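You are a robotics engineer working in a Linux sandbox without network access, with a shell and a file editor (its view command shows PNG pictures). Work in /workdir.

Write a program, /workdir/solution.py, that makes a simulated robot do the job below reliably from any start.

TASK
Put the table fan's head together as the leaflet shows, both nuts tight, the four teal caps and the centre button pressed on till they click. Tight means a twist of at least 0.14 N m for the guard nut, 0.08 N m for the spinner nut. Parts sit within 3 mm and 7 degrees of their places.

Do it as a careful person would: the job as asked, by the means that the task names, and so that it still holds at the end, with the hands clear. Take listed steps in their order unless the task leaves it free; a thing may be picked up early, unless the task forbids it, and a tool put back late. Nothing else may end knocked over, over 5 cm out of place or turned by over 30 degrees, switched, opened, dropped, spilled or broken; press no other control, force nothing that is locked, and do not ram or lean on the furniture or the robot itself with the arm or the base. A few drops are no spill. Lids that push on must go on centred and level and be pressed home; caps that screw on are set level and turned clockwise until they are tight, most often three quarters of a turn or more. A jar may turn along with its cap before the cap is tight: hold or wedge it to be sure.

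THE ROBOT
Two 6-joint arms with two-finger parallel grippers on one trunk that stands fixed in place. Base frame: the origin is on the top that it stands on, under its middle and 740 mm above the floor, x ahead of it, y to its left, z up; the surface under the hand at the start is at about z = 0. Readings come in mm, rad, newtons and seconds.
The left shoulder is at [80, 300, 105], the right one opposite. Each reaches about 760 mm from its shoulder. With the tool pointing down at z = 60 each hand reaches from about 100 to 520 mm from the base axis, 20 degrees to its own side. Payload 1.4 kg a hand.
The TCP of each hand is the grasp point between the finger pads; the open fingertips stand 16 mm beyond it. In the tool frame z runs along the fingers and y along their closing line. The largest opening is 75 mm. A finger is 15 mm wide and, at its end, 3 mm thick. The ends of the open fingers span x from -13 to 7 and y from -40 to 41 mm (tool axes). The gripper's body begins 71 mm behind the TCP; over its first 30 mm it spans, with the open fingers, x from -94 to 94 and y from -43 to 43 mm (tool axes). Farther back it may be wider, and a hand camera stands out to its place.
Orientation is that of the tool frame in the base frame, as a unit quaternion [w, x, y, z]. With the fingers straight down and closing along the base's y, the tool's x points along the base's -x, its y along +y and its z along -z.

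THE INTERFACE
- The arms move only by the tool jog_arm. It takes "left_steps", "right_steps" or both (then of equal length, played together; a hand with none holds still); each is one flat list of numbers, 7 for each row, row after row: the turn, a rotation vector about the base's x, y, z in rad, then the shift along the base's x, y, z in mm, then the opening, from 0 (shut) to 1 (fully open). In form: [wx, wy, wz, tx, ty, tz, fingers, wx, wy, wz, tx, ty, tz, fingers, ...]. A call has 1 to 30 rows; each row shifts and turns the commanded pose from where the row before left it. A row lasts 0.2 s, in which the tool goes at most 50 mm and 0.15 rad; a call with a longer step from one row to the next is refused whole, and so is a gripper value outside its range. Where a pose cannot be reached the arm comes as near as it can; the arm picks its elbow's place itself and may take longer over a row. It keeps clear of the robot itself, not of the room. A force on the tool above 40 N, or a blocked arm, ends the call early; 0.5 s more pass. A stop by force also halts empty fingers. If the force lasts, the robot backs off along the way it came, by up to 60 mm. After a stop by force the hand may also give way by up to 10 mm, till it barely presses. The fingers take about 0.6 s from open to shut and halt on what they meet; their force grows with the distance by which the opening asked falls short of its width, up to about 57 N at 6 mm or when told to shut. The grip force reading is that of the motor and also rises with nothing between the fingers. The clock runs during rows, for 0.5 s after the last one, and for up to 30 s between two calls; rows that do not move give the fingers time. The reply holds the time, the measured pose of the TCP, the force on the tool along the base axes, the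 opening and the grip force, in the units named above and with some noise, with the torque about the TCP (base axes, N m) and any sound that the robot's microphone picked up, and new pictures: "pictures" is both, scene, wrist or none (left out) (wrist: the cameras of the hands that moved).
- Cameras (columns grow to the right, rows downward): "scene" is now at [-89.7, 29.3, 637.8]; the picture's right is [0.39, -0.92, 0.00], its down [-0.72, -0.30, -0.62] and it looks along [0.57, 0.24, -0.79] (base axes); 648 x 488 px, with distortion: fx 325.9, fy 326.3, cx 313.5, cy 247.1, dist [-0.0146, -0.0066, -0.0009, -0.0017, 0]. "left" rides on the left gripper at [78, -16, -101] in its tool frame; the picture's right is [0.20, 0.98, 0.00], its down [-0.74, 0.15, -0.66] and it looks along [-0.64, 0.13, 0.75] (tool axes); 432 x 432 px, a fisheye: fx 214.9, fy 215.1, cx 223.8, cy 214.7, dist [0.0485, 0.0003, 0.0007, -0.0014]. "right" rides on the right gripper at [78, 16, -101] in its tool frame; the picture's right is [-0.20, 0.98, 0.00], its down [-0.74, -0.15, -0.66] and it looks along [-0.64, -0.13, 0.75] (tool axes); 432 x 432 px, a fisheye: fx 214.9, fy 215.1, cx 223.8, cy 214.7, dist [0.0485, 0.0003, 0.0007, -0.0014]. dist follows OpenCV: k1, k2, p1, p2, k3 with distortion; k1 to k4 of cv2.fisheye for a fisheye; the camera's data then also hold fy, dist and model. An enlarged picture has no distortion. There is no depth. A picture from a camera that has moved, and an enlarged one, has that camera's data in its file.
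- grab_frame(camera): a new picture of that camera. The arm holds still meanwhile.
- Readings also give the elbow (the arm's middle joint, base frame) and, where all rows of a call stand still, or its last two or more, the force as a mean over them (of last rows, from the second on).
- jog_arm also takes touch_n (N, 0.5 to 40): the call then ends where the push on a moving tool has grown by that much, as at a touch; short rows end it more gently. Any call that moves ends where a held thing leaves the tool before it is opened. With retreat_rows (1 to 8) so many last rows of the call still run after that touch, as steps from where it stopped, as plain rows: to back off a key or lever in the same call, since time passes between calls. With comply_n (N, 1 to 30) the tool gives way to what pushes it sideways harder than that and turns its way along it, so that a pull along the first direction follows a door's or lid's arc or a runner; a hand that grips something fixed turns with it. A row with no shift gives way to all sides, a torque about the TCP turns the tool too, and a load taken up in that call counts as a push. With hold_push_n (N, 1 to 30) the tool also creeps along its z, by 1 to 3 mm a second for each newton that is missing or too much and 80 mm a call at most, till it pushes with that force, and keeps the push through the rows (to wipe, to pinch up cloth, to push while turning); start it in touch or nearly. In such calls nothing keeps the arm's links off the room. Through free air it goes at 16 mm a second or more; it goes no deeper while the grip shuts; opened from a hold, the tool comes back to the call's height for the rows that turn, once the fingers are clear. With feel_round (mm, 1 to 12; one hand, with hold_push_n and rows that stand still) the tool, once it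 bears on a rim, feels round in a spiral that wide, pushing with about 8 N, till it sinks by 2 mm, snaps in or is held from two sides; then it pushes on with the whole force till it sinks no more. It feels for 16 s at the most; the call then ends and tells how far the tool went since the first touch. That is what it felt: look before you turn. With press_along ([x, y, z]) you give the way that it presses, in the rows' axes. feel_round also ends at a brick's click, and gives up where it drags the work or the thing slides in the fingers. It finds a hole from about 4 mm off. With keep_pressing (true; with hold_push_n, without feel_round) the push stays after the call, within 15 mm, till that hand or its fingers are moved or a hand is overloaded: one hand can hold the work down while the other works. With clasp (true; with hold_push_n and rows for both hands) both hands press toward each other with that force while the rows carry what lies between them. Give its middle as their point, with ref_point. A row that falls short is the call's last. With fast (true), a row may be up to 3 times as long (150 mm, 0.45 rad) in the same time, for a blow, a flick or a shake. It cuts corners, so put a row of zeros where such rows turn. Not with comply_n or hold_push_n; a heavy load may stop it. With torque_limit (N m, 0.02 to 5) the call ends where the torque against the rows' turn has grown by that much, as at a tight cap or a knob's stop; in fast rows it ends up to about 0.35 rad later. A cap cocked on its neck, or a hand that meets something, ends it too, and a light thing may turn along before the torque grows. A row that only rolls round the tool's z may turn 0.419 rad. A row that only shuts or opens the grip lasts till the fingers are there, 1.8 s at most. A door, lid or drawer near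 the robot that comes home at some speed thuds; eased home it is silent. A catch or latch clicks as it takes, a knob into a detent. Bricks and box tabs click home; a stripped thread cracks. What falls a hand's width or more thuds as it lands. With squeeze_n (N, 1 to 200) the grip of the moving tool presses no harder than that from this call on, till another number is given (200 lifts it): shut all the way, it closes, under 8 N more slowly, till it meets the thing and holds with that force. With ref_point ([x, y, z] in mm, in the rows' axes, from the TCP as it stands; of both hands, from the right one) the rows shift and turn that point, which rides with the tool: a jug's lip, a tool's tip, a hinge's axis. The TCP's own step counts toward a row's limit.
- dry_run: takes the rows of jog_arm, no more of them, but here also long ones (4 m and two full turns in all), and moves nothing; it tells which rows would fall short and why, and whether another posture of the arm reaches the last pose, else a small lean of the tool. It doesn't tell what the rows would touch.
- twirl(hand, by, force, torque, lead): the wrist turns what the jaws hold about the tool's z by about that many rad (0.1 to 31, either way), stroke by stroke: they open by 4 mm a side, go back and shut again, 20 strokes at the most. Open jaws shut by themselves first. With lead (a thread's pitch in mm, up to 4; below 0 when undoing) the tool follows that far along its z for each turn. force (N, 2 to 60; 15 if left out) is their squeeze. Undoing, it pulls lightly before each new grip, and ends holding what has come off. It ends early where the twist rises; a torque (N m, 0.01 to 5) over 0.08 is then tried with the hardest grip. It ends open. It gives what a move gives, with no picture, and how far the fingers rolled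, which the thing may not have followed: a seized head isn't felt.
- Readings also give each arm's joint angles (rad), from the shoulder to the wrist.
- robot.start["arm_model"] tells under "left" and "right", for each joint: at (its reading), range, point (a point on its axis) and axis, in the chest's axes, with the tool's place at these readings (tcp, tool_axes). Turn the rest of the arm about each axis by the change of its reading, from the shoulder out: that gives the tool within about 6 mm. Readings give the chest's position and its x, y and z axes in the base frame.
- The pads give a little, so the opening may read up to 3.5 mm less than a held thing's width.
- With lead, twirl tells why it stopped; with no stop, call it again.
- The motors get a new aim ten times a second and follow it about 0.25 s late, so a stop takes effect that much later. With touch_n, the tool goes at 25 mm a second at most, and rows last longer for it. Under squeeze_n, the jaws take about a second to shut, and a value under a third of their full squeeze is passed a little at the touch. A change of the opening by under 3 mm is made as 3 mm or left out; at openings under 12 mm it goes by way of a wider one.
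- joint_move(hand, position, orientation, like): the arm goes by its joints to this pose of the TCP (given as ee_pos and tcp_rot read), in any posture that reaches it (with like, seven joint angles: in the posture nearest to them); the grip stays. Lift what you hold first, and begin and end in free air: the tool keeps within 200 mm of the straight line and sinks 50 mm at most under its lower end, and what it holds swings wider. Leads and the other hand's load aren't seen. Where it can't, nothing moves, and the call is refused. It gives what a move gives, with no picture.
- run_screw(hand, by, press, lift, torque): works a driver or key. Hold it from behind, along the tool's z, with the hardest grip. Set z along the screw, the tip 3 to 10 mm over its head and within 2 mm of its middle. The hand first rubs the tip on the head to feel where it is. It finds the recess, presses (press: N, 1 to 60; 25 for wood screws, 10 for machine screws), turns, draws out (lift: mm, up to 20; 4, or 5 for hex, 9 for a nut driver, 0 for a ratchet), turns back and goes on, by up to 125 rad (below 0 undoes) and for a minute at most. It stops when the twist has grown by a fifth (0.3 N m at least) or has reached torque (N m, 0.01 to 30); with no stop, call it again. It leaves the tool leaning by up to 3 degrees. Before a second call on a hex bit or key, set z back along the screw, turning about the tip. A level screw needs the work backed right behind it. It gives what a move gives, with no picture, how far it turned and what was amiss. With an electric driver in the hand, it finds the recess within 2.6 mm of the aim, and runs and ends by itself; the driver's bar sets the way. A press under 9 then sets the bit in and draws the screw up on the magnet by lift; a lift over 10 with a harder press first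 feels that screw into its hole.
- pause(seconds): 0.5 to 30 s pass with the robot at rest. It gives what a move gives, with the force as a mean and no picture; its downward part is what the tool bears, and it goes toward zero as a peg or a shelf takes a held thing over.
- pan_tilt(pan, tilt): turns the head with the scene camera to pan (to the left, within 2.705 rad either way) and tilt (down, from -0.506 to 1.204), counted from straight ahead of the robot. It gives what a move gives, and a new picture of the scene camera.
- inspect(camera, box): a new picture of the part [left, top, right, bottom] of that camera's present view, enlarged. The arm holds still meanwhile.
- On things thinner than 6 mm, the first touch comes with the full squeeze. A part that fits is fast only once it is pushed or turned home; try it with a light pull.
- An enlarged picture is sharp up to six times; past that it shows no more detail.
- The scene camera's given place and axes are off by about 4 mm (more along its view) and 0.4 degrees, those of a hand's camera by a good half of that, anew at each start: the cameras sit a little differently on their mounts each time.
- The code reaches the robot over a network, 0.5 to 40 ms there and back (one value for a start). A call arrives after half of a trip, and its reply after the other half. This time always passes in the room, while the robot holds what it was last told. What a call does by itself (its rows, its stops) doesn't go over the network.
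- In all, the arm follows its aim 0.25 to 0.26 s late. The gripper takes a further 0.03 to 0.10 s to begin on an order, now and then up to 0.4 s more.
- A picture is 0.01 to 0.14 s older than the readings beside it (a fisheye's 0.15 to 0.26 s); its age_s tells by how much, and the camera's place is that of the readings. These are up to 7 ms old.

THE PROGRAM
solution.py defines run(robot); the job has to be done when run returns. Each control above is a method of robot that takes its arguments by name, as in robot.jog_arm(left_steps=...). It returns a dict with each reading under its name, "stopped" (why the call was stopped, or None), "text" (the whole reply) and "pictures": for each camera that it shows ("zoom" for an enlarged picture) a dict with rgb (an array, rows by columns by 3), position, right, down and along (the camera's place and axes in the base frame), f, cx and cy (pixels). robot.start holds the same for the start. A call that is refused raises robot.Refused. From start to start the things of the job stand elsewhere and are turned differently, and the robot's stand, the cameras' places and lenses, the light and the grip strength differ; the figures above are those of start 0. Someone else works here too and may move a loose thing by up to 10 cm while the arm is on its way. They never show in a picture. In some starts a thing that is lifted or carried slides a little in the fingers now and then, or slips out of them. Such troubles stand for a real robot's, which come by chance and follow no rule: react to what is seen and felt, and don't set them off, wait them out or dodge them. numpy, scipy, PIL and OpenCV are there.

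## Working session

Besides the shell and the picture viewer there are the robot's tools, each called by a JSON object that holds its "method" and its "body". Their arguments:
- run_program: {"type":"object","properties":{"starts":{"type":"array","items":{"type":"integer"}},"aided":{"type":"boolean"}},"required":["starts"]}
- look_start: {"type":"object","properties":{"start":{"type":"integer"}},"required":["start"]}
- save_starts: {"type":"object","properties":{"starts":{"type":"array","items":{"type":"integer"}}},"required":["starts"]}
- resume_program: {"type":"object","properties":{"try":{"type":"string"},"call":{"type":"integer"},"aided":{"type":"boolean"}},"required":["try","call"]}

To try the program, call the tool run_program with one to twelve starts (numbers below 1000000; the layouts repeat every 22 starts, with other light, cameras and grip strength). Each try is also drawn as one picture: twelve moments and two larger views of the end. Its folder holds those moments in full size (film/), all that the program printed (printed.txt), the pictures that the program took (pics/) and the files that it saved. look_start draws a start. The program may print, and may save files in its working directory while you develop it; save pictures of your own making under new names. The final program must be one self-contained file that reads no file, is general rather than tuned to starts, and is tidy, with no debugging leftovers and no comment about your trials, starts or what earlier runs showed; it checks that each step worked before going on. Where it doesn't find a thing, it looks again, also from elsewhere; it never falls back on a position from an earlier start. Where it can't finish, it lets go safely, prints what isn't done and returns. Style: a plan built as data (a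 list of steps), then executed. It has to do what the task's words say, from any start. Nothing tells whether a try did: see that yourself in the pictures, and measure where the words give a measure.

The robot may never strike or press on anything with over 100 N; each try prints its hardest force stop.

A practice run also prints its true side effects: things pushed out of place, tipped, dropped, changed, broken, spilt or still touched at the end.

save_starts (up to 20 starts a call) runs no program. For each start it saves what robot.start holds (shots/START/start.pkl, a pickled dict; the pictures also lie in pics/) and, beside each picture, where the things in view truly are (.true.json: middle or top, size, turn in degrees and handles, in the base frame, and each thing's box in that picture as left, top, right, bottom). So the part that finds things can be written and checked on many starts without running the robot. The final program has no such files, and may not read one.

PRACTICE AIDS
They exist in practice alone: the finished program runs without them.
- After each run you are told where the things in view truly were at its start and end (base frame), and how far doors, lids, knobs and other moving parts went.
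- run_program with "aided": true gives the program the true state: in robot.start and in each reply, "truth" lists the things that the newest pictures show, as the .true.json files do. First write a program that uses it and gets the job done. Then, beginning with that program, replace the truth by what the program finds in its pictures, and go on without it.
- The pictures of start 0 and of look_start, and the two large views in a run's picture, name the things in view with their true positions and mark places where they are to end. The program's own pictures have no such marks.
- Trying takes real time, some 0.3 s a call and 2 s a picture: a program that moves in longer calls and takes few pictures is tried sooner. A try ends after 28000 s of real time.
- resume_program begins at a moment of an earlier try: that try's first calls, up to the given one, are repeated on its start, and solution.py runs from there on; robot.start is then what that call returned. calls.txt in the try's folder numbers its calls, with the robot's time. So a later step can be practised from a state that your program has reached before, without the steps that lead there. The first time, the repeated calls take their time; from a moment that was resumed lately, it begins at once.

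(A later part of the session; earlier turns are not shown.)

```bash
cd /workdir/dev; wc -l *.py; cat i_grip.py
```

```text
    99 a_geom.py
    87 b_mesh.py
    98 base.py
   236 c_view.py
    43 cal1.py
    29 cal2.py
     4 cal3.py
   101 d_parts.py
    16 dv.py
    27 e1.py
    19 e2.py
    30 e3.py
    15 e4.py
   133 e_arm.py
     4 ed.py
    18 f1.py
    41 f2.py
    45 f3.py
    30 f4.py
    13 f5.py
    20 f6.py
    22 f7.py
    42 f8.py
    16 f9.py
   180 f_hand.py
    13 full.py
   109 g_room.py
    98 g_spot.py
   183 h_bench.py
   152 h_find.py
   276 i_grip.py
   272 j_fit.py
    40 kin.py
    22 lay.py
    11 mont.py
    63 n_plan.py
    18 reach.py
    12 reach2.py
    17 t1.py
    12 t10.py
    17 t11.py
     7 t12.py
     9 t2.py
    22 t3.py
    19 t4.py
    24 t5.py
    20 t6.py
    25 t7.py
    22 t8.py
    31 t9.py
    55 tools.py
    21 x1.py
    18 x2.py
    21 x3.py
    13 x4.py
    17 x5.py
     9 x6.py
    65 x_debug.py
  3081 total


# ---------------------------------------------------------------- taking parts and putting them down

HELD = (1.5, 1.5, 1.5, 0.04, 0.04, 0.04)
SLID = (5, 5, 5, 0.2, 0.2, 0.2)
LEANS = np.array([0, 8, 16, 22, 26, 30, 33, 37, 41, 45, 49, 52, 55, 57.5, 61]) * DEG


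class Grip:
    """Where the fingertips take a part (one of the points, in its frame), how wide it is there, and the best and the
    greatest lean at which it can be fitted.

    The fingers open by so much beyond that width to take the part, and to let go of it.
    """

    def __init__(self, points, width, lean, squeeze, spare=(14.0, 14.0), most=90):
        self.points, self.width, self.squeeze = np.array(points, float), width, squeeze
        self.lean, self.most = lean * DEG, most * DEG
        self.opening, self.parting = width + np.array(spare)


GRIPS = {
    REAR_GUARD: Grip([at + 36.7 * UP for at in PIN_PLACES], 6, 41, 200, (22, 22)),
    GUARD_NUT: Grip([(0, 0, 3.5)], 39, 30, 30),
    SPACER: Grip([(0, 0, 3)], 15, 30, 25),
    PROPELLER: Grip([(0, 0, 13), (0, 0, 16)], 30, 33, 40),
    SPINNER_NUT: Grip([(0, 0, 3)], 25, 37, 30),
    FRONT_GUARD: Grip([(0, 0, 37.5)], 44, 33, 40),
    CAP: Grip([(0, 0, 9.4)], 15, 33, 25, (11, 6), 49),
    BUTTON: Grip([(0, 0, 7.5)], 34, 33, 25),
}


class Seat:
    """Where a part belongs on its host.

    On its way down the part passes gates (height over the seat, how closely it must be lined up there) with the push (N);
    it lies by itself at the height rest. turns are the angles at which it fits, if not at all; swing is how the hand
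    had best be turned there.
    """

    def __init__(self, host, place, gates, rest=0.0, push=2.0, turns=(), swing=0.0):
        self.host, self.local, self.gates, self.rest, self.push = host, pose(place), gates, rest, push
        self.turns, self.swing, self.rise = np.array(turns) * DEG, swing * DEG, gates[0][0] + 8
        self.keyed, self.part, self.failures = bool(turns), None, 0

    @property
    def at(self):
        return self.host.at @ self.local

    def receive(self, part, height=0.0, angle=0.0):
        """From now on the part counts as sitting here, that high and turned by about the angle."""
        part.host, part.local = self.host, self.local @ upright(height * UP, angle - self.keyed * wrap(angle, 90 * DEG))


def spot_seat(at, turns=()):
    """A seat on the bare board."""
    return Seat(Part(None, at), (0, 0, 0), [(6, 2.0)], turns=turns)


class Handler(Finder):
    """Takes parts and carries them."""

    def merit(self, tool, rise, points, rings, least=3.0, best_swing=0.0, margin=0.03):
        """How well the tool can stand here and rise; None if it cannot."""
        merit = 0.0
        for height in (rise, 0):
            joints = self.arm.solve(shifted(tool, height * UP), self.arm.home, margin)
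            if joints is None:
                return None
            merit += np.interp(self.arm.room(joints), (-0.25, 0.03, 0.25), (-12, 0, 3))
        there, rings = carry(tool, points), rings[rings[:, 5] > carry(tool, TIP)[2] - 1]
        low = there[np.linalg.norm(there - carry(tool, TIP), axis=1) > 60, 2].min() - BOARD
        room = min(low, *(clearance(there + height * UP, rings, 12) for height in (0, 15, 30, 50, 75)))
        swing = wrap(stance_of(tool)[0] - self.arm.bearing(tool[:3, 3]))
        return merit + room - (4.5 if best_swing else 1.5) * abs(swing - best_swing) if room > least else None

    def set_ways(self, part, in_hand, seat):
        """The tool's poses that put a part on its seat, the best first, each with its merit; one in the hand needs less to spare."""
        turns, ease = seat.turns, float(self.held is part)
        if not seat.keyed:
            turns = self.arm.bearing(seat.at[:3, 3]) - stance_of(seat.at @ inverse(in_hand))[0] + np.arange(-75, 76, 7.5) * DEG
        rings = rings_of(self.others(part))
        points, rings = self.bulk.points(GRIPS[part.kind].parting), rings[rings[:, 5] > seat.at[2, 3] + 2]
        ways = []
        for tool in (seat.at @ upright((0, 0, 0), angle) @ inverse(in_hand) for angle in turns):
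            merit = self.merit(shifted(tool, seat.rest * UP), seat.rise - seat.rest, points, rings, -1 - 2 * ease, seat.swing, -0.1 - 0.1 * ease)
            view = clearance(np.linspace(carry(tool, TIP), (tool @ self.hand.mount)[:3, 3], 30)[4:], rings, 4.0)
            if merit is not None and view > -3 - 3 * ease:
                ways.append((merit + 1.5 * (view - 4), tool))
        return best_first(ways)

    def grips(self, part, rings, leans=LEANS):
        """The tool's poses that take a part, the best first, each with its merit."""
        grip, ways = GRIPS[part.kind], []
        points = self.bulk.points(grip.opening)
        for point, higher in zip(carry(part.at, grip.points), grip.points[:, 2] - grip.points[0, 2]):
            if part.tipped:
                azimuths = math.atan2(part.at[1, 2], part.at[0, 2]) + np.array([0, math.pi])
            else:
                azimuths = self.arm.bearing(point) + np.arange(-75, 76, 15) * DEG
            for tool in (gripping(point, azimuth, lean) for azimuth in azimuths for lean in leans):
                merit = self.merit(tool, 8, points, rings, margin=-0.17)
                if merit is not None:
                    lean = stance_of(inverse(part.at) @ tool)[1]
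                    ways.append((merit - (0.3 * abs(lean - grip.lean) + 3 * max(0, lean - grip.most)) / DEG - 1.5 * higher, tool))
        return best_first(ways)

    def ways_to_take(self, part, seat):
        """The tool's poses that take the part so that it can be put on the seat, the best first, each with its merit."""
        ways, onward = [], {}
        for merit, tool in self.grips(part, rings_of(self.others(part))):
            in_part = inverse(part.at) @ tool
            key = len(onward) if seat.keyed else (round(stance_of(in_part)[1] / DEG), round(carry(in_part, TIP)[2]))
            if key not in onward:
                onward[key] = self.set_ways(part, inverse(in_part), seat)
            ways += [(merit + further, tool) for further, _ in onward[key][:1]]
        return best_first(ways)

    def way_to_take(self, part, seat):
        """The best of those ways that the robot agrees to, or None."""
        for merit, tool in self.ways_to_take(part, seat)[:30]:
            low = self.arm.nearest(tool, self.arm.home)[0]
            high = self.raised(tool, low, 100)
            if high is not None and self.allowed([self.hand.here(), high, low]):
                say('way', part.kind.name, f'merit {merit:.1f}', np.array(stance_of(tool)) / DEG, f'elbow {low[2]:.2f} z {carry(tool, TIP)[2] - part.place[2]:.1f}')
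                return tool
        return None

    def reach_for(self, part, tool):
        """Lowers the open fingers round the part by sight; tells whether it was where the tool's pose takes it."""
        hand, planned = self.hand, part.at
        point, stance = carry(inverse(part.at) @ tool, TIP), stance_of(tool)
        hand.opening = GRIPS[part.kind].opening
        self.travel(self.arm.true_pose(self.raised(tool, self.arm.nearest(tool, self.arm.home)[0], carry(tool, TIP)[2] + 32)))
        for reach, rise in ((12, 15), (4, 0)):
            if not self.sight_lying(part, reach):
                self.rise(20)
                self.search(part)
                return False
            goal = gripping(carry(part.at, point) + rise * UP, *stance)
            if np.linalg.norm(carry(part.at, point) - carry(planned, point)) > 8 or self.arm.nearest(goal, hand.joints)[1] > 0.1 + rise / 5:
                return False
            hand.settle(goal, *((2.0, 3.0) if rise else (0.7, 1.0)))
        return True

    def take(self, part, seat):
        """Takes the part and lifts it; where no grip suits the seat, the part is first put in a handier place."""
        hand, grip = self.hand, GRIPS[part.kind]
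        for _ in range(6):
            tool = self.way_to_take(part, seat)
            if tool is None and seat.host.kind is None:
                break
            if tool is None:
                self.move_aside(part, seat)
            elif self.reach_for(part, tool):
                state(self, ' down')
                hand.set_fingers(0, squeeze_n=grip.squeeze)
                state(self, ' shut')
                if abs(hand.width - grip.width + 1) > 3:
                    hand.set_fingers(grip.opening)
                    self.rise(22)
                    continue
                self.came_from = part.at
                if part.kind is SPACER and part.place[2] > BOARD + PEG_SHOULDER / 2 and not self.all_of(PEG):
                    self.parts.append(Part(PEG, pose(np.r_[part.place[:2], BOARD])))
                self.held, self.in_hand = part, inverse(hand.at) @ part.at
                self.check_grip()
                hand.glide(shifted(hand.at, 15 * UP), 6.0)
                self.check_hold()
                return
        raise Trouble(f"no way to take the {part.kind.name}")

    def has_hold(self):
        return self.held is not None and self.hand.width > 0.55 * GRIPS[self.held.kind].width - 1.5

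    def check_grip(self):
        if not self.has_hold():
            raise Trouble(f"the {self.held.kind.name} is not between the fingers")

    def check_hold(self):
        """Finds how the held part sits in the fingers; gives the picture in which that showed."""
        part, hand = self.held, self.hand
        self.check_grip()
        part.at = hand.at @ self.in_hand
        fit, view = self.sight(part, 3, HELD)
        if fit.quality < LOOKS[part.kind].trusted:
            guesses = [hand.at @ pose(TIP, turn([0, angle * DEG, 0])) @ pose(-TIP) @ self.in_hand for angle in (0, -7, 7, -15, 15, -25, 25)]
            fit, view = max((fit, view), self.sight(part, 10, SLID, guesses), key=lambda found: found[0].quality)
        say(' held', f'{fit.quality:.2f}', gap(fit.at, part.at) * K6, hand.width)
        if fit.quality > 0.3:
            part.at, self.in_hand = fit.at, inverse(hand.at) @ fit.at
        return view

    def bring(self, seat):
        """Carries the held part to above its seat; gives the angle at which it is to go on."""
        for _, tool in self.set_ways(self.held, self.in_hand, seat)[:5]:
            above = shifted(tool, seat.rise * UP)
            if self.allowed([self.hand.here(), self.arm.nearest(above, self.arm.home)[0], self.arm.nearest(tool, self.arm.home)[0]]):
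                say('bring', np.array(stance_of(tool)) / DEG, self.arm.nearest(tool, self.arm.home)[0])
                self.travel(above)
                return yaw_of(inverse(seat.at) @ tool @ self.in_hand)
        raise Trouble(f"no way to set the {self.held.kind.name}")

    def release(self):
        """Opens the fingers and lifts them off."""
        part, hand = self.held, self.hand
        part.at, self.held = hand.at @ self.in_hand, None
        hand.set_fingers(GRIPS[part.kind].parting)
        state(self, ' open')
        self.rise(22)

    def is_handy(self, part, others):
        """Whether the part can be taken well from where it lies, even with the guards on."""
        cage = Part(CAGE, pose(REAR_GUARD_FOOT * UP), self.housing)
        if np.linalg.norm((part.place - cage.place)[:2]) < CAGE.radius + part.kind.radius + 3:
            return False
        ways = self.grips(part, rings_of(others + [cage]), LEANS[4:10])
        return bool(ways) and ways[0][0] > 7

    def suits(self, part, spot, seat):
        """Whether the part can be put on the spot, and taken from there well: for the seat, or at any later time."""
        if not (self.set_ways(part, self.in_hand, spot) if self.held is part else self.ways_to_take(part, spot)):
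            return False
        lying, part.at = part.at, spot.at
        handy = part.kind.radius > 60 or (self.ways_to_take(part, seat) if seat else self.is_handy(part, self.others(part)))
        part.at = lying
        return bool(handy)

    def free_spot(self, part, seat):
        """A seat on the bare board that suits the part: for a big one, the place that it came from."""
        radius, others = part.kind.radius, self.others(part)
        if radius > 60 and self.held is part:
            return spot_seat(upright(np.r_[self.came_from[:2, 3], BOARD], yaw_of(self.came_from)), (0,))
        bare = band_mean(self.bare.astype(np.float32), 0, min(radius, 40) + 12) > 0.97
        distance = np.linalg.norm(GRID - self.arm.pivots[0, :2], axis=-1)
        places = GRID[bare & (distance > 270) & (distance < 600)][::7]
        room = np.min([np.linalg.norm(places - other.place[:2], axis=1) - radius - (115 if other is self.housing else other.kind.radius)
                       for other in others], 0)
        cost = np.linalg.norm(places - part.place[:2], axis=1) - 6 * np.minimum(room, 32)
        tried = []
        for place in places[room > 12][np.argsort(cost[room > 12])]:
            if len(tried) < 25 and all(np.linalg.norm(place - before) > 25 + 2 * len(tried) for before in tried):
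                tried.append(place)
                if self.suits(part, spot := spot_seat(pose(np.r_[place, BOARD])), seat):
                    return spot
        raise Trouble(f"no room on the board for the {part.kind.name}")

    def put_down(self, seat):
        """Stands the held part on a spot of the board."""
        part, hand = self.held, self.hand
        angle = self.bring(seat)
        self.check_hold()
        tool = seat.at @ upright((0, 0, 0), angle) @ inverse(self.in_hand)
        hand.settle(shifted(tool, 4 * UP), 2.0, 1.5)
        tool[:2, 3] = hand.at[:2, 3]
        hand.follow([tool, tool], 3.0, [0, 0.7])
        state(self, ' put')
        self.release()
        if not self.sight_lying(part, 8):
            self.search(part)

    def move_aside(self, part, seat=None):
        spot = self.free_spot(part, seat)
        say('aside', part.kind.name, part.place, spot.at[:3, 3])
        if self.held is not part:
            self.take(part, spot)
        self.put_down(spot)

    def clear_the_way(self):
        """Moves those parts aside that the guards would put out of reach."""
        for part in list(self.parts):
            near = np.linalg.norm((part.place - self.housing.place)[:2]) < 160
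            if near and part.kind in (GUARD_NUT, SPINNER_NUT, SPACER, CAP, BUTTON) and not self.is_handy(part, [self.housing]):
                self.move_aside(part)
```

```bash
cd /workdir/dev; cat j_fit.py n_plan.py
```

```text
# ---------------------------------------------------------------- fitting parts

HOST = np.array([1.5, 1.5, 1.5, 0.01, 0.01, 0.02])
ALL_ROUND = np.vstack([np.eye(3), -np.eye(3), [(x, y, z) for x in (-0.7, 0.7) for y in (-0.7, 0.7) for z in (-0.7, 0.7)]])
STROKE, PITCH = 56 * DEG, 1.0


def is_astray(seat, there, most):
    """Whether a part with this pose in the seat's frame lies over most mm beside it, or is turned off it."""
    return math.hypot(*there[:2, 3]) > most or seat.keyed and abs(wrap(yaw_of(there), 90 * DEG)) > 4.5 * DEG


class Fitter(Handler):
    """Sets parts on their seats, screws them tight and presses them home."""

    def seen_seat(self, seat, close):
        """The seat's pose as it shows from here, in a picture of its host and in the close one."""
        host, mesh, screens = seat.host, seat.host.kind.mesh, self.screens(seat.host)
        fit, view = self.sight(host, 3, HOST)
        for far in (1, 2):
            if view is not None and (far == 1 or fit.quality < 0.4):
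                fits = [refine([view], mesh, shifted(host.at, 2.5 * far * way), host.at, far * HOST, screens, (8, 6, 4, 3, 2)) for way in ALL_ROUND]
                fit = max(fit, *fits, key=lambda found: found.quality)
        if fit.quality < 0.33:
            say(' host lost', f'{fit.quality:.2f}')
            return seat.at
        fit = refine([view, close or view], mesh, fit.at, host.at, HOST, screens, (14, 8, 5, 3, 2))
        say(' host', f'{fit.quality:.2f}', gap(fit.at, host.at) * K6)
        host.local = host.local @ upright((0, 0, 0), 0.5 * yaw_of(inverse(host.at) @ fit.at))
        return fit.at @ seat.local

    def shown_on(self, seat):
        """Where the held part shows in the seat's frame."""
        return inverse(self.seen_seat(seat, self.check_hold())) @ self.held.at

    def line_up(self, seat, angle, gate, within):
        """Brings the held part, turned by the angle, by sight to just over a gate; gives its pose on the seat."""
        for tries_left in range(4, -1, -1):
            home = self.seen_seat(seat, self.check_hold()) @ upright((0, 0, 0), angle)
            if not seat.keyed:
                home = home @ upright((0, 0, 0), yaw_of(inverse(home) @ self.held.at))
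            miss = gap(self.held.at, home @ pose(gate * UP))
            say(' miss', miss * K6)
            off, height = math.hypot(*miss[:2]), miss[2]
            if math.hypot(*miss[3:5]) > 6 * DEG:
                raise Trouble(f"the {self.held.kind.name} has slid in the fingers")
            if not tries_left or off < within * (1.8 - tries_left / 5) and 0 < height < 4.5 and np.linalg.norm(miss[3:]) < 1.5 * DEG:
                return home
            height = 5.0 if off > within + 1.5 or height < 0.5 else min(max(height - 1.5, 2.2), 3.0)
            self.hand.settle(home @ pose((gate + height) * UP) @ inverse(self.in_hand), 0.7 * within, 1.5, 5)

    def feel(self, seat, home, depth):
        """Slides the held part to and fro across its place on the seat, till it sinks by about the depth."""
        hand, drift, top = self.hand, np.zeros(3), self.hand.at[2, 3]
        level = (inverse(home) @ hand.at @ self.in_hand)[2, 3]
        for count in range(10):
            aside = (2.2 + 0.2 * count) * heading(2.7 * count)
            part = shifted(home @ upright((level - 0.5) * UP, seat.keyed * 2.5 * DEG * math.sin(1.9 * count)), drift + aside)
            hand.follow([part @ inverse(self.in_hand)], 1.0, [0.7 * seat.push], after=0)
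            off = (hand.at @ self.in_hand - home)[:3, 3]
            say('  feel', off, 'aside', aside[:2], 'drift', drift[:2], f'yaw {yaw_of(inverse(home) @ hand.at @ self.in_hand) / DEG:.1f}', hand.force)
            if hand.at[2, 3] < top - 0.7 * depth:
                break
            drift[:2] -= 0.3 * off[:2]

    def let_down(self, seat, home, gate, floor):
        """Lets the held part down through a gate as far as the floor; tells whether it then shows below the gate."""
        hand, depth = self.hand, min(3.5, gate - floor)

        def tool(height):
            return home @ pose(height * UP) @ inverse(self.in_hand)

        hand.sink(tool(gate - depth), seat.push)
        for tries_left in range(3, -1, -1):
            there = self.shown_on(seat)
            state(self, f' over {there[:3, 3]} yaw {wrap(yaw_of(there), 90 * DEG) / DEG:.1f}')
            home = self.held.at @ inverse(there) @ upright((0, 0, 0), yaw_of(there) - seat.keyed * wrap(yaw_of(there), 90 * DEG))
            if is_astray(seat, there, 5.0) or there[2, 3] >= gate - depth / 2 and not tries_left:
                hand.ease()
                hand.settle(tool(gate + 6), 2.0, 1.5)
                return False
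            if there[2, 3] < gate - depth / 2:
                break
            self.feel(seat, home, depth)
        if there[2, 3] > floor + 4:
            hand.glide(tool(floor + 3), 4.0)
        if there[2, 3] > floor + 1 and floor == seat.rest:
            hand.sink(tool(floor), seat.push)
        return True

    def set_on(self, part, seat):
        """Takes the part and lets it down on its seat; it stays in the fingers."""
        if self.held is part and (seat.failures % 2 == 0 or not self.set_ways(part, self.in_hand, seat)):
            self.move_aside(part, seat)
        seat.failures += 1
        if self.held is not part:
            self.take(part, seat)
        angle = self.bring(seat)
        for (gate, within), floor in zip(seat.gates, [below + 3 for below, _ in seat.gates[1:]] + [seat.rest]):
            if not any(self.let_down(seat, self.line_up(seat, angle, gate, within), gate, floor) for _ in range(2)):
                raise Trouble(f"the {part.kind.name} does not go on")

    def seen_on(self, part, seat):
        """Where the part, with the fingers off it, shows in its seat's frame; None if it does not show."""
        kind = part.kind
        fit, view = self.sight(part, 4, HELD, [part.at] if kind.radius > 30 else turned(part.at, kind, 3))
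        if fit.quality < 0.8 * LOOKS[kind].trusted:
            say(' on', kind.name, 'lost', f'{fit.quality:.2f}')
            return None
        there = inverse(self.seen_seat(seat, view)) @ fit.at
        say(' on', kind.name, f'{fit.quality:.2f}', there[:3, 3], f'tilt {tilt_of(there) / DEG:.1f} yaw {yaw_of(there) / DEG:.1f}')
        return there

    def confirm(self, part, seat):
        """Checks by sight that the part, just let go of, sits on its seat."""
        for _ in range(3):
            there = self.seen_on(part, seat)
            if there is not None and not is_astray(seat, there, 2.5) and there[2, 3] < 1.8 and tilt_of(there) < 4 * DEG:
                break
            self.rise(12)
        else:
            if there is not None:
                part.at = seat.at @ there
                raise Trouble(f"the {part.kind.name} does not sit right")
            there = inverse(seat.at) @ part.at
        seat.receive(part, 0.0, yaw_of(there))

    def slip_on(self, part, seat):
        """Puts on a part that lies on its seat by its weight."""
        self.set_on(part, seat)
        self.hand.ease()
        self.release()
        self.confirm(part, seat)

    def close_cage(self, front, seat):
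        """Puts the front guard on; from then on both guards are one thing to the camera."""
        self.slip_on(front, seat)
        self.parts.remove(front)
        seat.host.kind = CAGE

    def arc(self, tool_at, end):
        """The tool's poses, given by their azimuth, from here to the end azimuth or as far as the arm gets."""
        poses, joints, start = [], self.hand.joints, stance_of(self.hand.at)[0]
        for azimuth in np.linspace(start, end, 1 + math.ceil(abs(end - start) / 0.135 + 1e-6))[1:]:
            joints = self.arm.solve(tool_at(azimuth), joints, 0.03)
            if joints is not None:
                poses.append(tool_at(azimuth))
            elif poses:
                break
            else:
                joints = self.hand.joints
        return poses

    def start_thread(self, nut, seat):
        """Sets the nut on its thread, turns it, and checks that it then holds against a light pull."""
        hand, bearing = self.hand, self.arm.bearing(seat.at[:3, 3])
        if self.held is not nut or np.linalg.norm(carry(inverse(seat.at), (hand.at @ self.in_hand)[:3, 3] - seat.rest * UP)) > 4:
            self.set_on(nut, seat)
        first, axis = hand.at, pose(nut.place)
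        poses = [first] + self.arc(lambda azimuth: axis @ upright((0, 0, 0), azimuth - stance_of(first)[0]) @ inverse(axis) @ first, bearing - STROKE)
        hand.follow(poses, 12.0, [3.0] * len(poses))
        hand.rest()
        state(self, ' started')
        hand.ease()
        low = hand.at
        hand.follow([low], 10.0, [-1.3], after=2)
        hand.rest()
        state(self, ' pulled')
        caught = hand.at[2, 3] - low[2, 3] < 3
        if not caught and self.shown_on(seat)[2, 3] > seat.rest + 2:
            hand.glide(shifted(low, 12 * UP), 4.0)
            raise Trouble(f"the {nut.kind.name} does not catch its thread")
        hand.follow([low])
        self.release()
        seat.receive(nut, seat.rest)

    def screw(self, nut, seat, twist):
        """Runs the nut down its thread, stroke by stroke, and tightens it with the twist (N m)."""
        hand, bearing, grip = self.hand, self.arm.bearing(nut.place), GRIPS[nut.kind]
        height, stiff, hand.opening = (inverse(seat.at) @ nut.at)[2, 3], False, grip.opening

        def tool_at(azimuth):
            return gripping(seat.at[:3, 3] + (height + 3.5) * UP - 2.5 * heading(azimuth), azimuth, grip.lean)

        azimuth = np.clip(stance_of(hand.at)[0], bearing - 40 * DEG, bearing + 40 * DEG)
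        self.travel(shifted(tool_at(azimuth), 16 * UP))
        hand.settle(tool_at(azimuth), 1.5, 2.0)
        for stroke in range(50):
            hand.opening = grip.opening
            hand.follow(self.arc(tool_at, bearing + (0.5 if stiff else 1) * STROKE), 30.0, before=1)
            if stiff or stroke % 4 == 0:
                hand.rest()
                hand.trim(0.5)
                there = self.seen_on(nut, seat)
                height = height if there is None else max(there[2, 3], 0.0)
            if stiff and height < 1.3:
                if self.tighten(tool_at, twist):
                    hand.set_fingers(grip.opening)
                    self.rise(22)
                    seat.receive(nut)
                    return
                stiff = False
            else:
                hand.opening = 0.0
                hand.follow(self.arc(tool_at, bearing - STROKE), 30.0, before=1, after=2, squeeze_n=14, torque_limit=0.6 * twist)
                state(self, f' stroke {stroke}')
                stiff, height = bool(hand.stopped), max(0.0, height - PITCH * STROKE / math.pi)
            seat.receive(nut, height)
        raise Trouble(f"the {nut.kind.name} does not get tight")

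    def tighten(self, tool_at, twist):
        """Turns on in small steps till the twist is felt, as the mean of three of them; tells whether it was."""
        hand, felt, azimuth = self.hand, [0.0, 0.0], stance_of(self.hand.at)[0]
        hand.settle(tool_at(azimuth), 1.0, 1.2)
        hand.set_fingers(0, squeeze_n=45)
        width = hand.width
        for step in range(1, 16):
            hand.follow([tool_at(azimuth - step * 4 * DEG)], 10.0, [0.7], after=2)
            felt.append(hand.moment[2])
            say('  twist', step * 4, f'{(azimuth - stance_of(hand.at)[0]) / DEG:.1f}', hand.moment, hand.width, hand.tip)
            if np.mean(felt[-3:]) > twist or hand.width < width - 1.5:
                break
        hand.ease()
        return np.mean(felt[-3:]) > twist

    def snap_on(self, part, seat, most):
        """Sets the part on and pushes it straight down, harder and harder up to most (N), till it clicks."""
        hand = self.hand
        hand.sounds.clear()
        self.set_on(part, seat)
        start = hand.at
        with contextlib.suppress(Trouble):
            for push in np.arange(7, most, 2.0):
                if not hand.has_clicked():
                    hand.follow([shifted(start, (hand.at[2, 3] - start[2, 3] - 0.5) * UP)], 6.0, [push], after=3)
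                    state(self, f' push {push}')
        hand.follow([start], 10.0)
        hand.ease()
        if not hand.has_clicked():
            hand.glide(shifted(start, seat.rise * UP), 3.0)
            raise Trouble(f"the {part.kind.name} does not click")
        self.release()
        seat.receive(part)

    def snap_cap_on(self, seat, most):
        """Presses on that one of the loose caps which is the handiest for the pin."""
        if seat.part is None:
            caps = [cap for cap in self.all_of(CAP) if cap.host is None]
            seat.part = best_first(((self.ways_to_take(cap, seat) or [(-99, None)])[0][0], cap) for cap in caps)[0][1]
        self.snap_on(seat.part, seat, most)

    def recover(self):
        """Brings things into a known state after a step has gone wrong."""
        hand, part = self.hand, self.held
        hand.rest()
        self.hand.ease()
        if part is not None and not self.has_hold():
            part.at, self.held = pose(np.r_[(hand.at @ self.in_hand)[:2, 3], BOARD]), None
            hand.set_fingers(GRIPS[part.kind].opening)
            self.rise(30)
            self.search(part)
        elif part is None:
            hand.set_fingers(hand.width + 10)
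            self.rise(22)

    def withdraw(self):
        """Puts down what is still held and takes the hand clear of the fan."""
        if self.has_hold():
            self.move_aside(self.held)
        next(self.charts(LOOKOUTS[-1:] + LOOKOUTS), None)


# ---------------------------------------------------------------- the job

GUARD_NUT_TWIST, SPINNER_NUT_TWIST = 0.33, 0.21
QUARTERS = (0, 90, 180, 270)


def preparation(fitter):
    return [
        ("find the housing", fitter.find_housing),
        ("learn the arm's errors", fitter.calibrate),
        ("find the parts", fitter.survey),
        ("clear the way for the guards", fitter.clear_the_way),
    ]


def assembly(fitter):
    """The leaflet's steps, each as its name, its action and that action's arguments."""
    housing = fitter.housing
    rear, guard_nut, spacer, propeller, spinner, front, button = (
        fitter.all_of(kind)[0] for kind in (REAR_GUARD, GUARD_NUT, SPACER, PROPELLER, SPINNER_NUT, FRONT_GUARD, BUTTON))
    collar = Seat(housing, 65 * UP, [(50, 3.0), (12, 0.6)], rest=6.0, swing=45)
    shaft_end = Seat(housing, 107 * UP, [(8, 0.6)], rest=6.4, swing=45)
    return [
        ("put the rear guard on", fitter.slip_on, rear,
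         Seat(housing, REAR_GUARD_FOOT * UP, [(53, 2.5), (15, 1.2), (2.5, 0.4)], push=1.0, turns=QUARTERS)),
        ("start the guard nut", fitter.start_thread, guard_nut, collar),
        ("tighten the guard nut", fitter.screw, guard_nut, collar, GUARD_NUT_TWIST),
        ("put the spacer on", fitter.slip_on, spacer, Seat(housing, 77 * UP, [(38, 0.6)])),
        ("put the propeller on", fitter.slip_on, propeller, Seat(housing, 87 * UP, [(28, 0.6)])),
        ("start the spinner nut", fitter.start_thread, spinner, shaft_end),
        ("tighten the spinner nut", fitter.screw, spinner, shaft_end, SPINNER_NUT_TWIST),
        ("put the front guard on", fitter.close_cage, front, Seat(rear, FRONT_GUARD_FOOT * UP, [(14, 0.6)], push=1.5, turns=QUARTERS)),
        *[(f"press cap {number} on", fitter.snap_cap_on, Seat(rear, PIN_PLACES[pin] + 37 * UP, [(11, 0.6)], rest=1.4), 18)
          for number, pin in enumerate((3, 0, 2, 1), 1)],
        ("press the centre button on", fitter.snap_on, button, Seat(rear, (FRONT_GUARD_FOOT + 36.6) * UP, [(5.4, 0.6)], rest=1.4), 28),
    ]


def execute(fitter, steps, tries=6):
    """Does the steps in their order, each one again where it goes wrong; gives the names of those that are not done."""
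    for number, (name, action, *arguments) in enumerate(steps):
        for attempt in range(tries):
            try:
                begin(fitter, name)
                if attempt:
                    fitter.recover()
                action(*arguments)
                break
            except (Trouble, fitter.robot.Refused) as trouble:
                print(f"{name}: {trouble}")
        else:
            return [step[0] for step in steps[number:]]
    return []


def run(robot):
    fitter = Fitter(robot)
    undone = execute(fitter, preparation(fitter))
    undone = undone + ["put the head together"] if undone else execute(fitter, assembly(fitter))
    undone += execute(fitter, [("take the hand clear", fitter.withdraw)])
    print("Not done: " + "; ".join(undone) if undone else "The fan's head is put together.")
```

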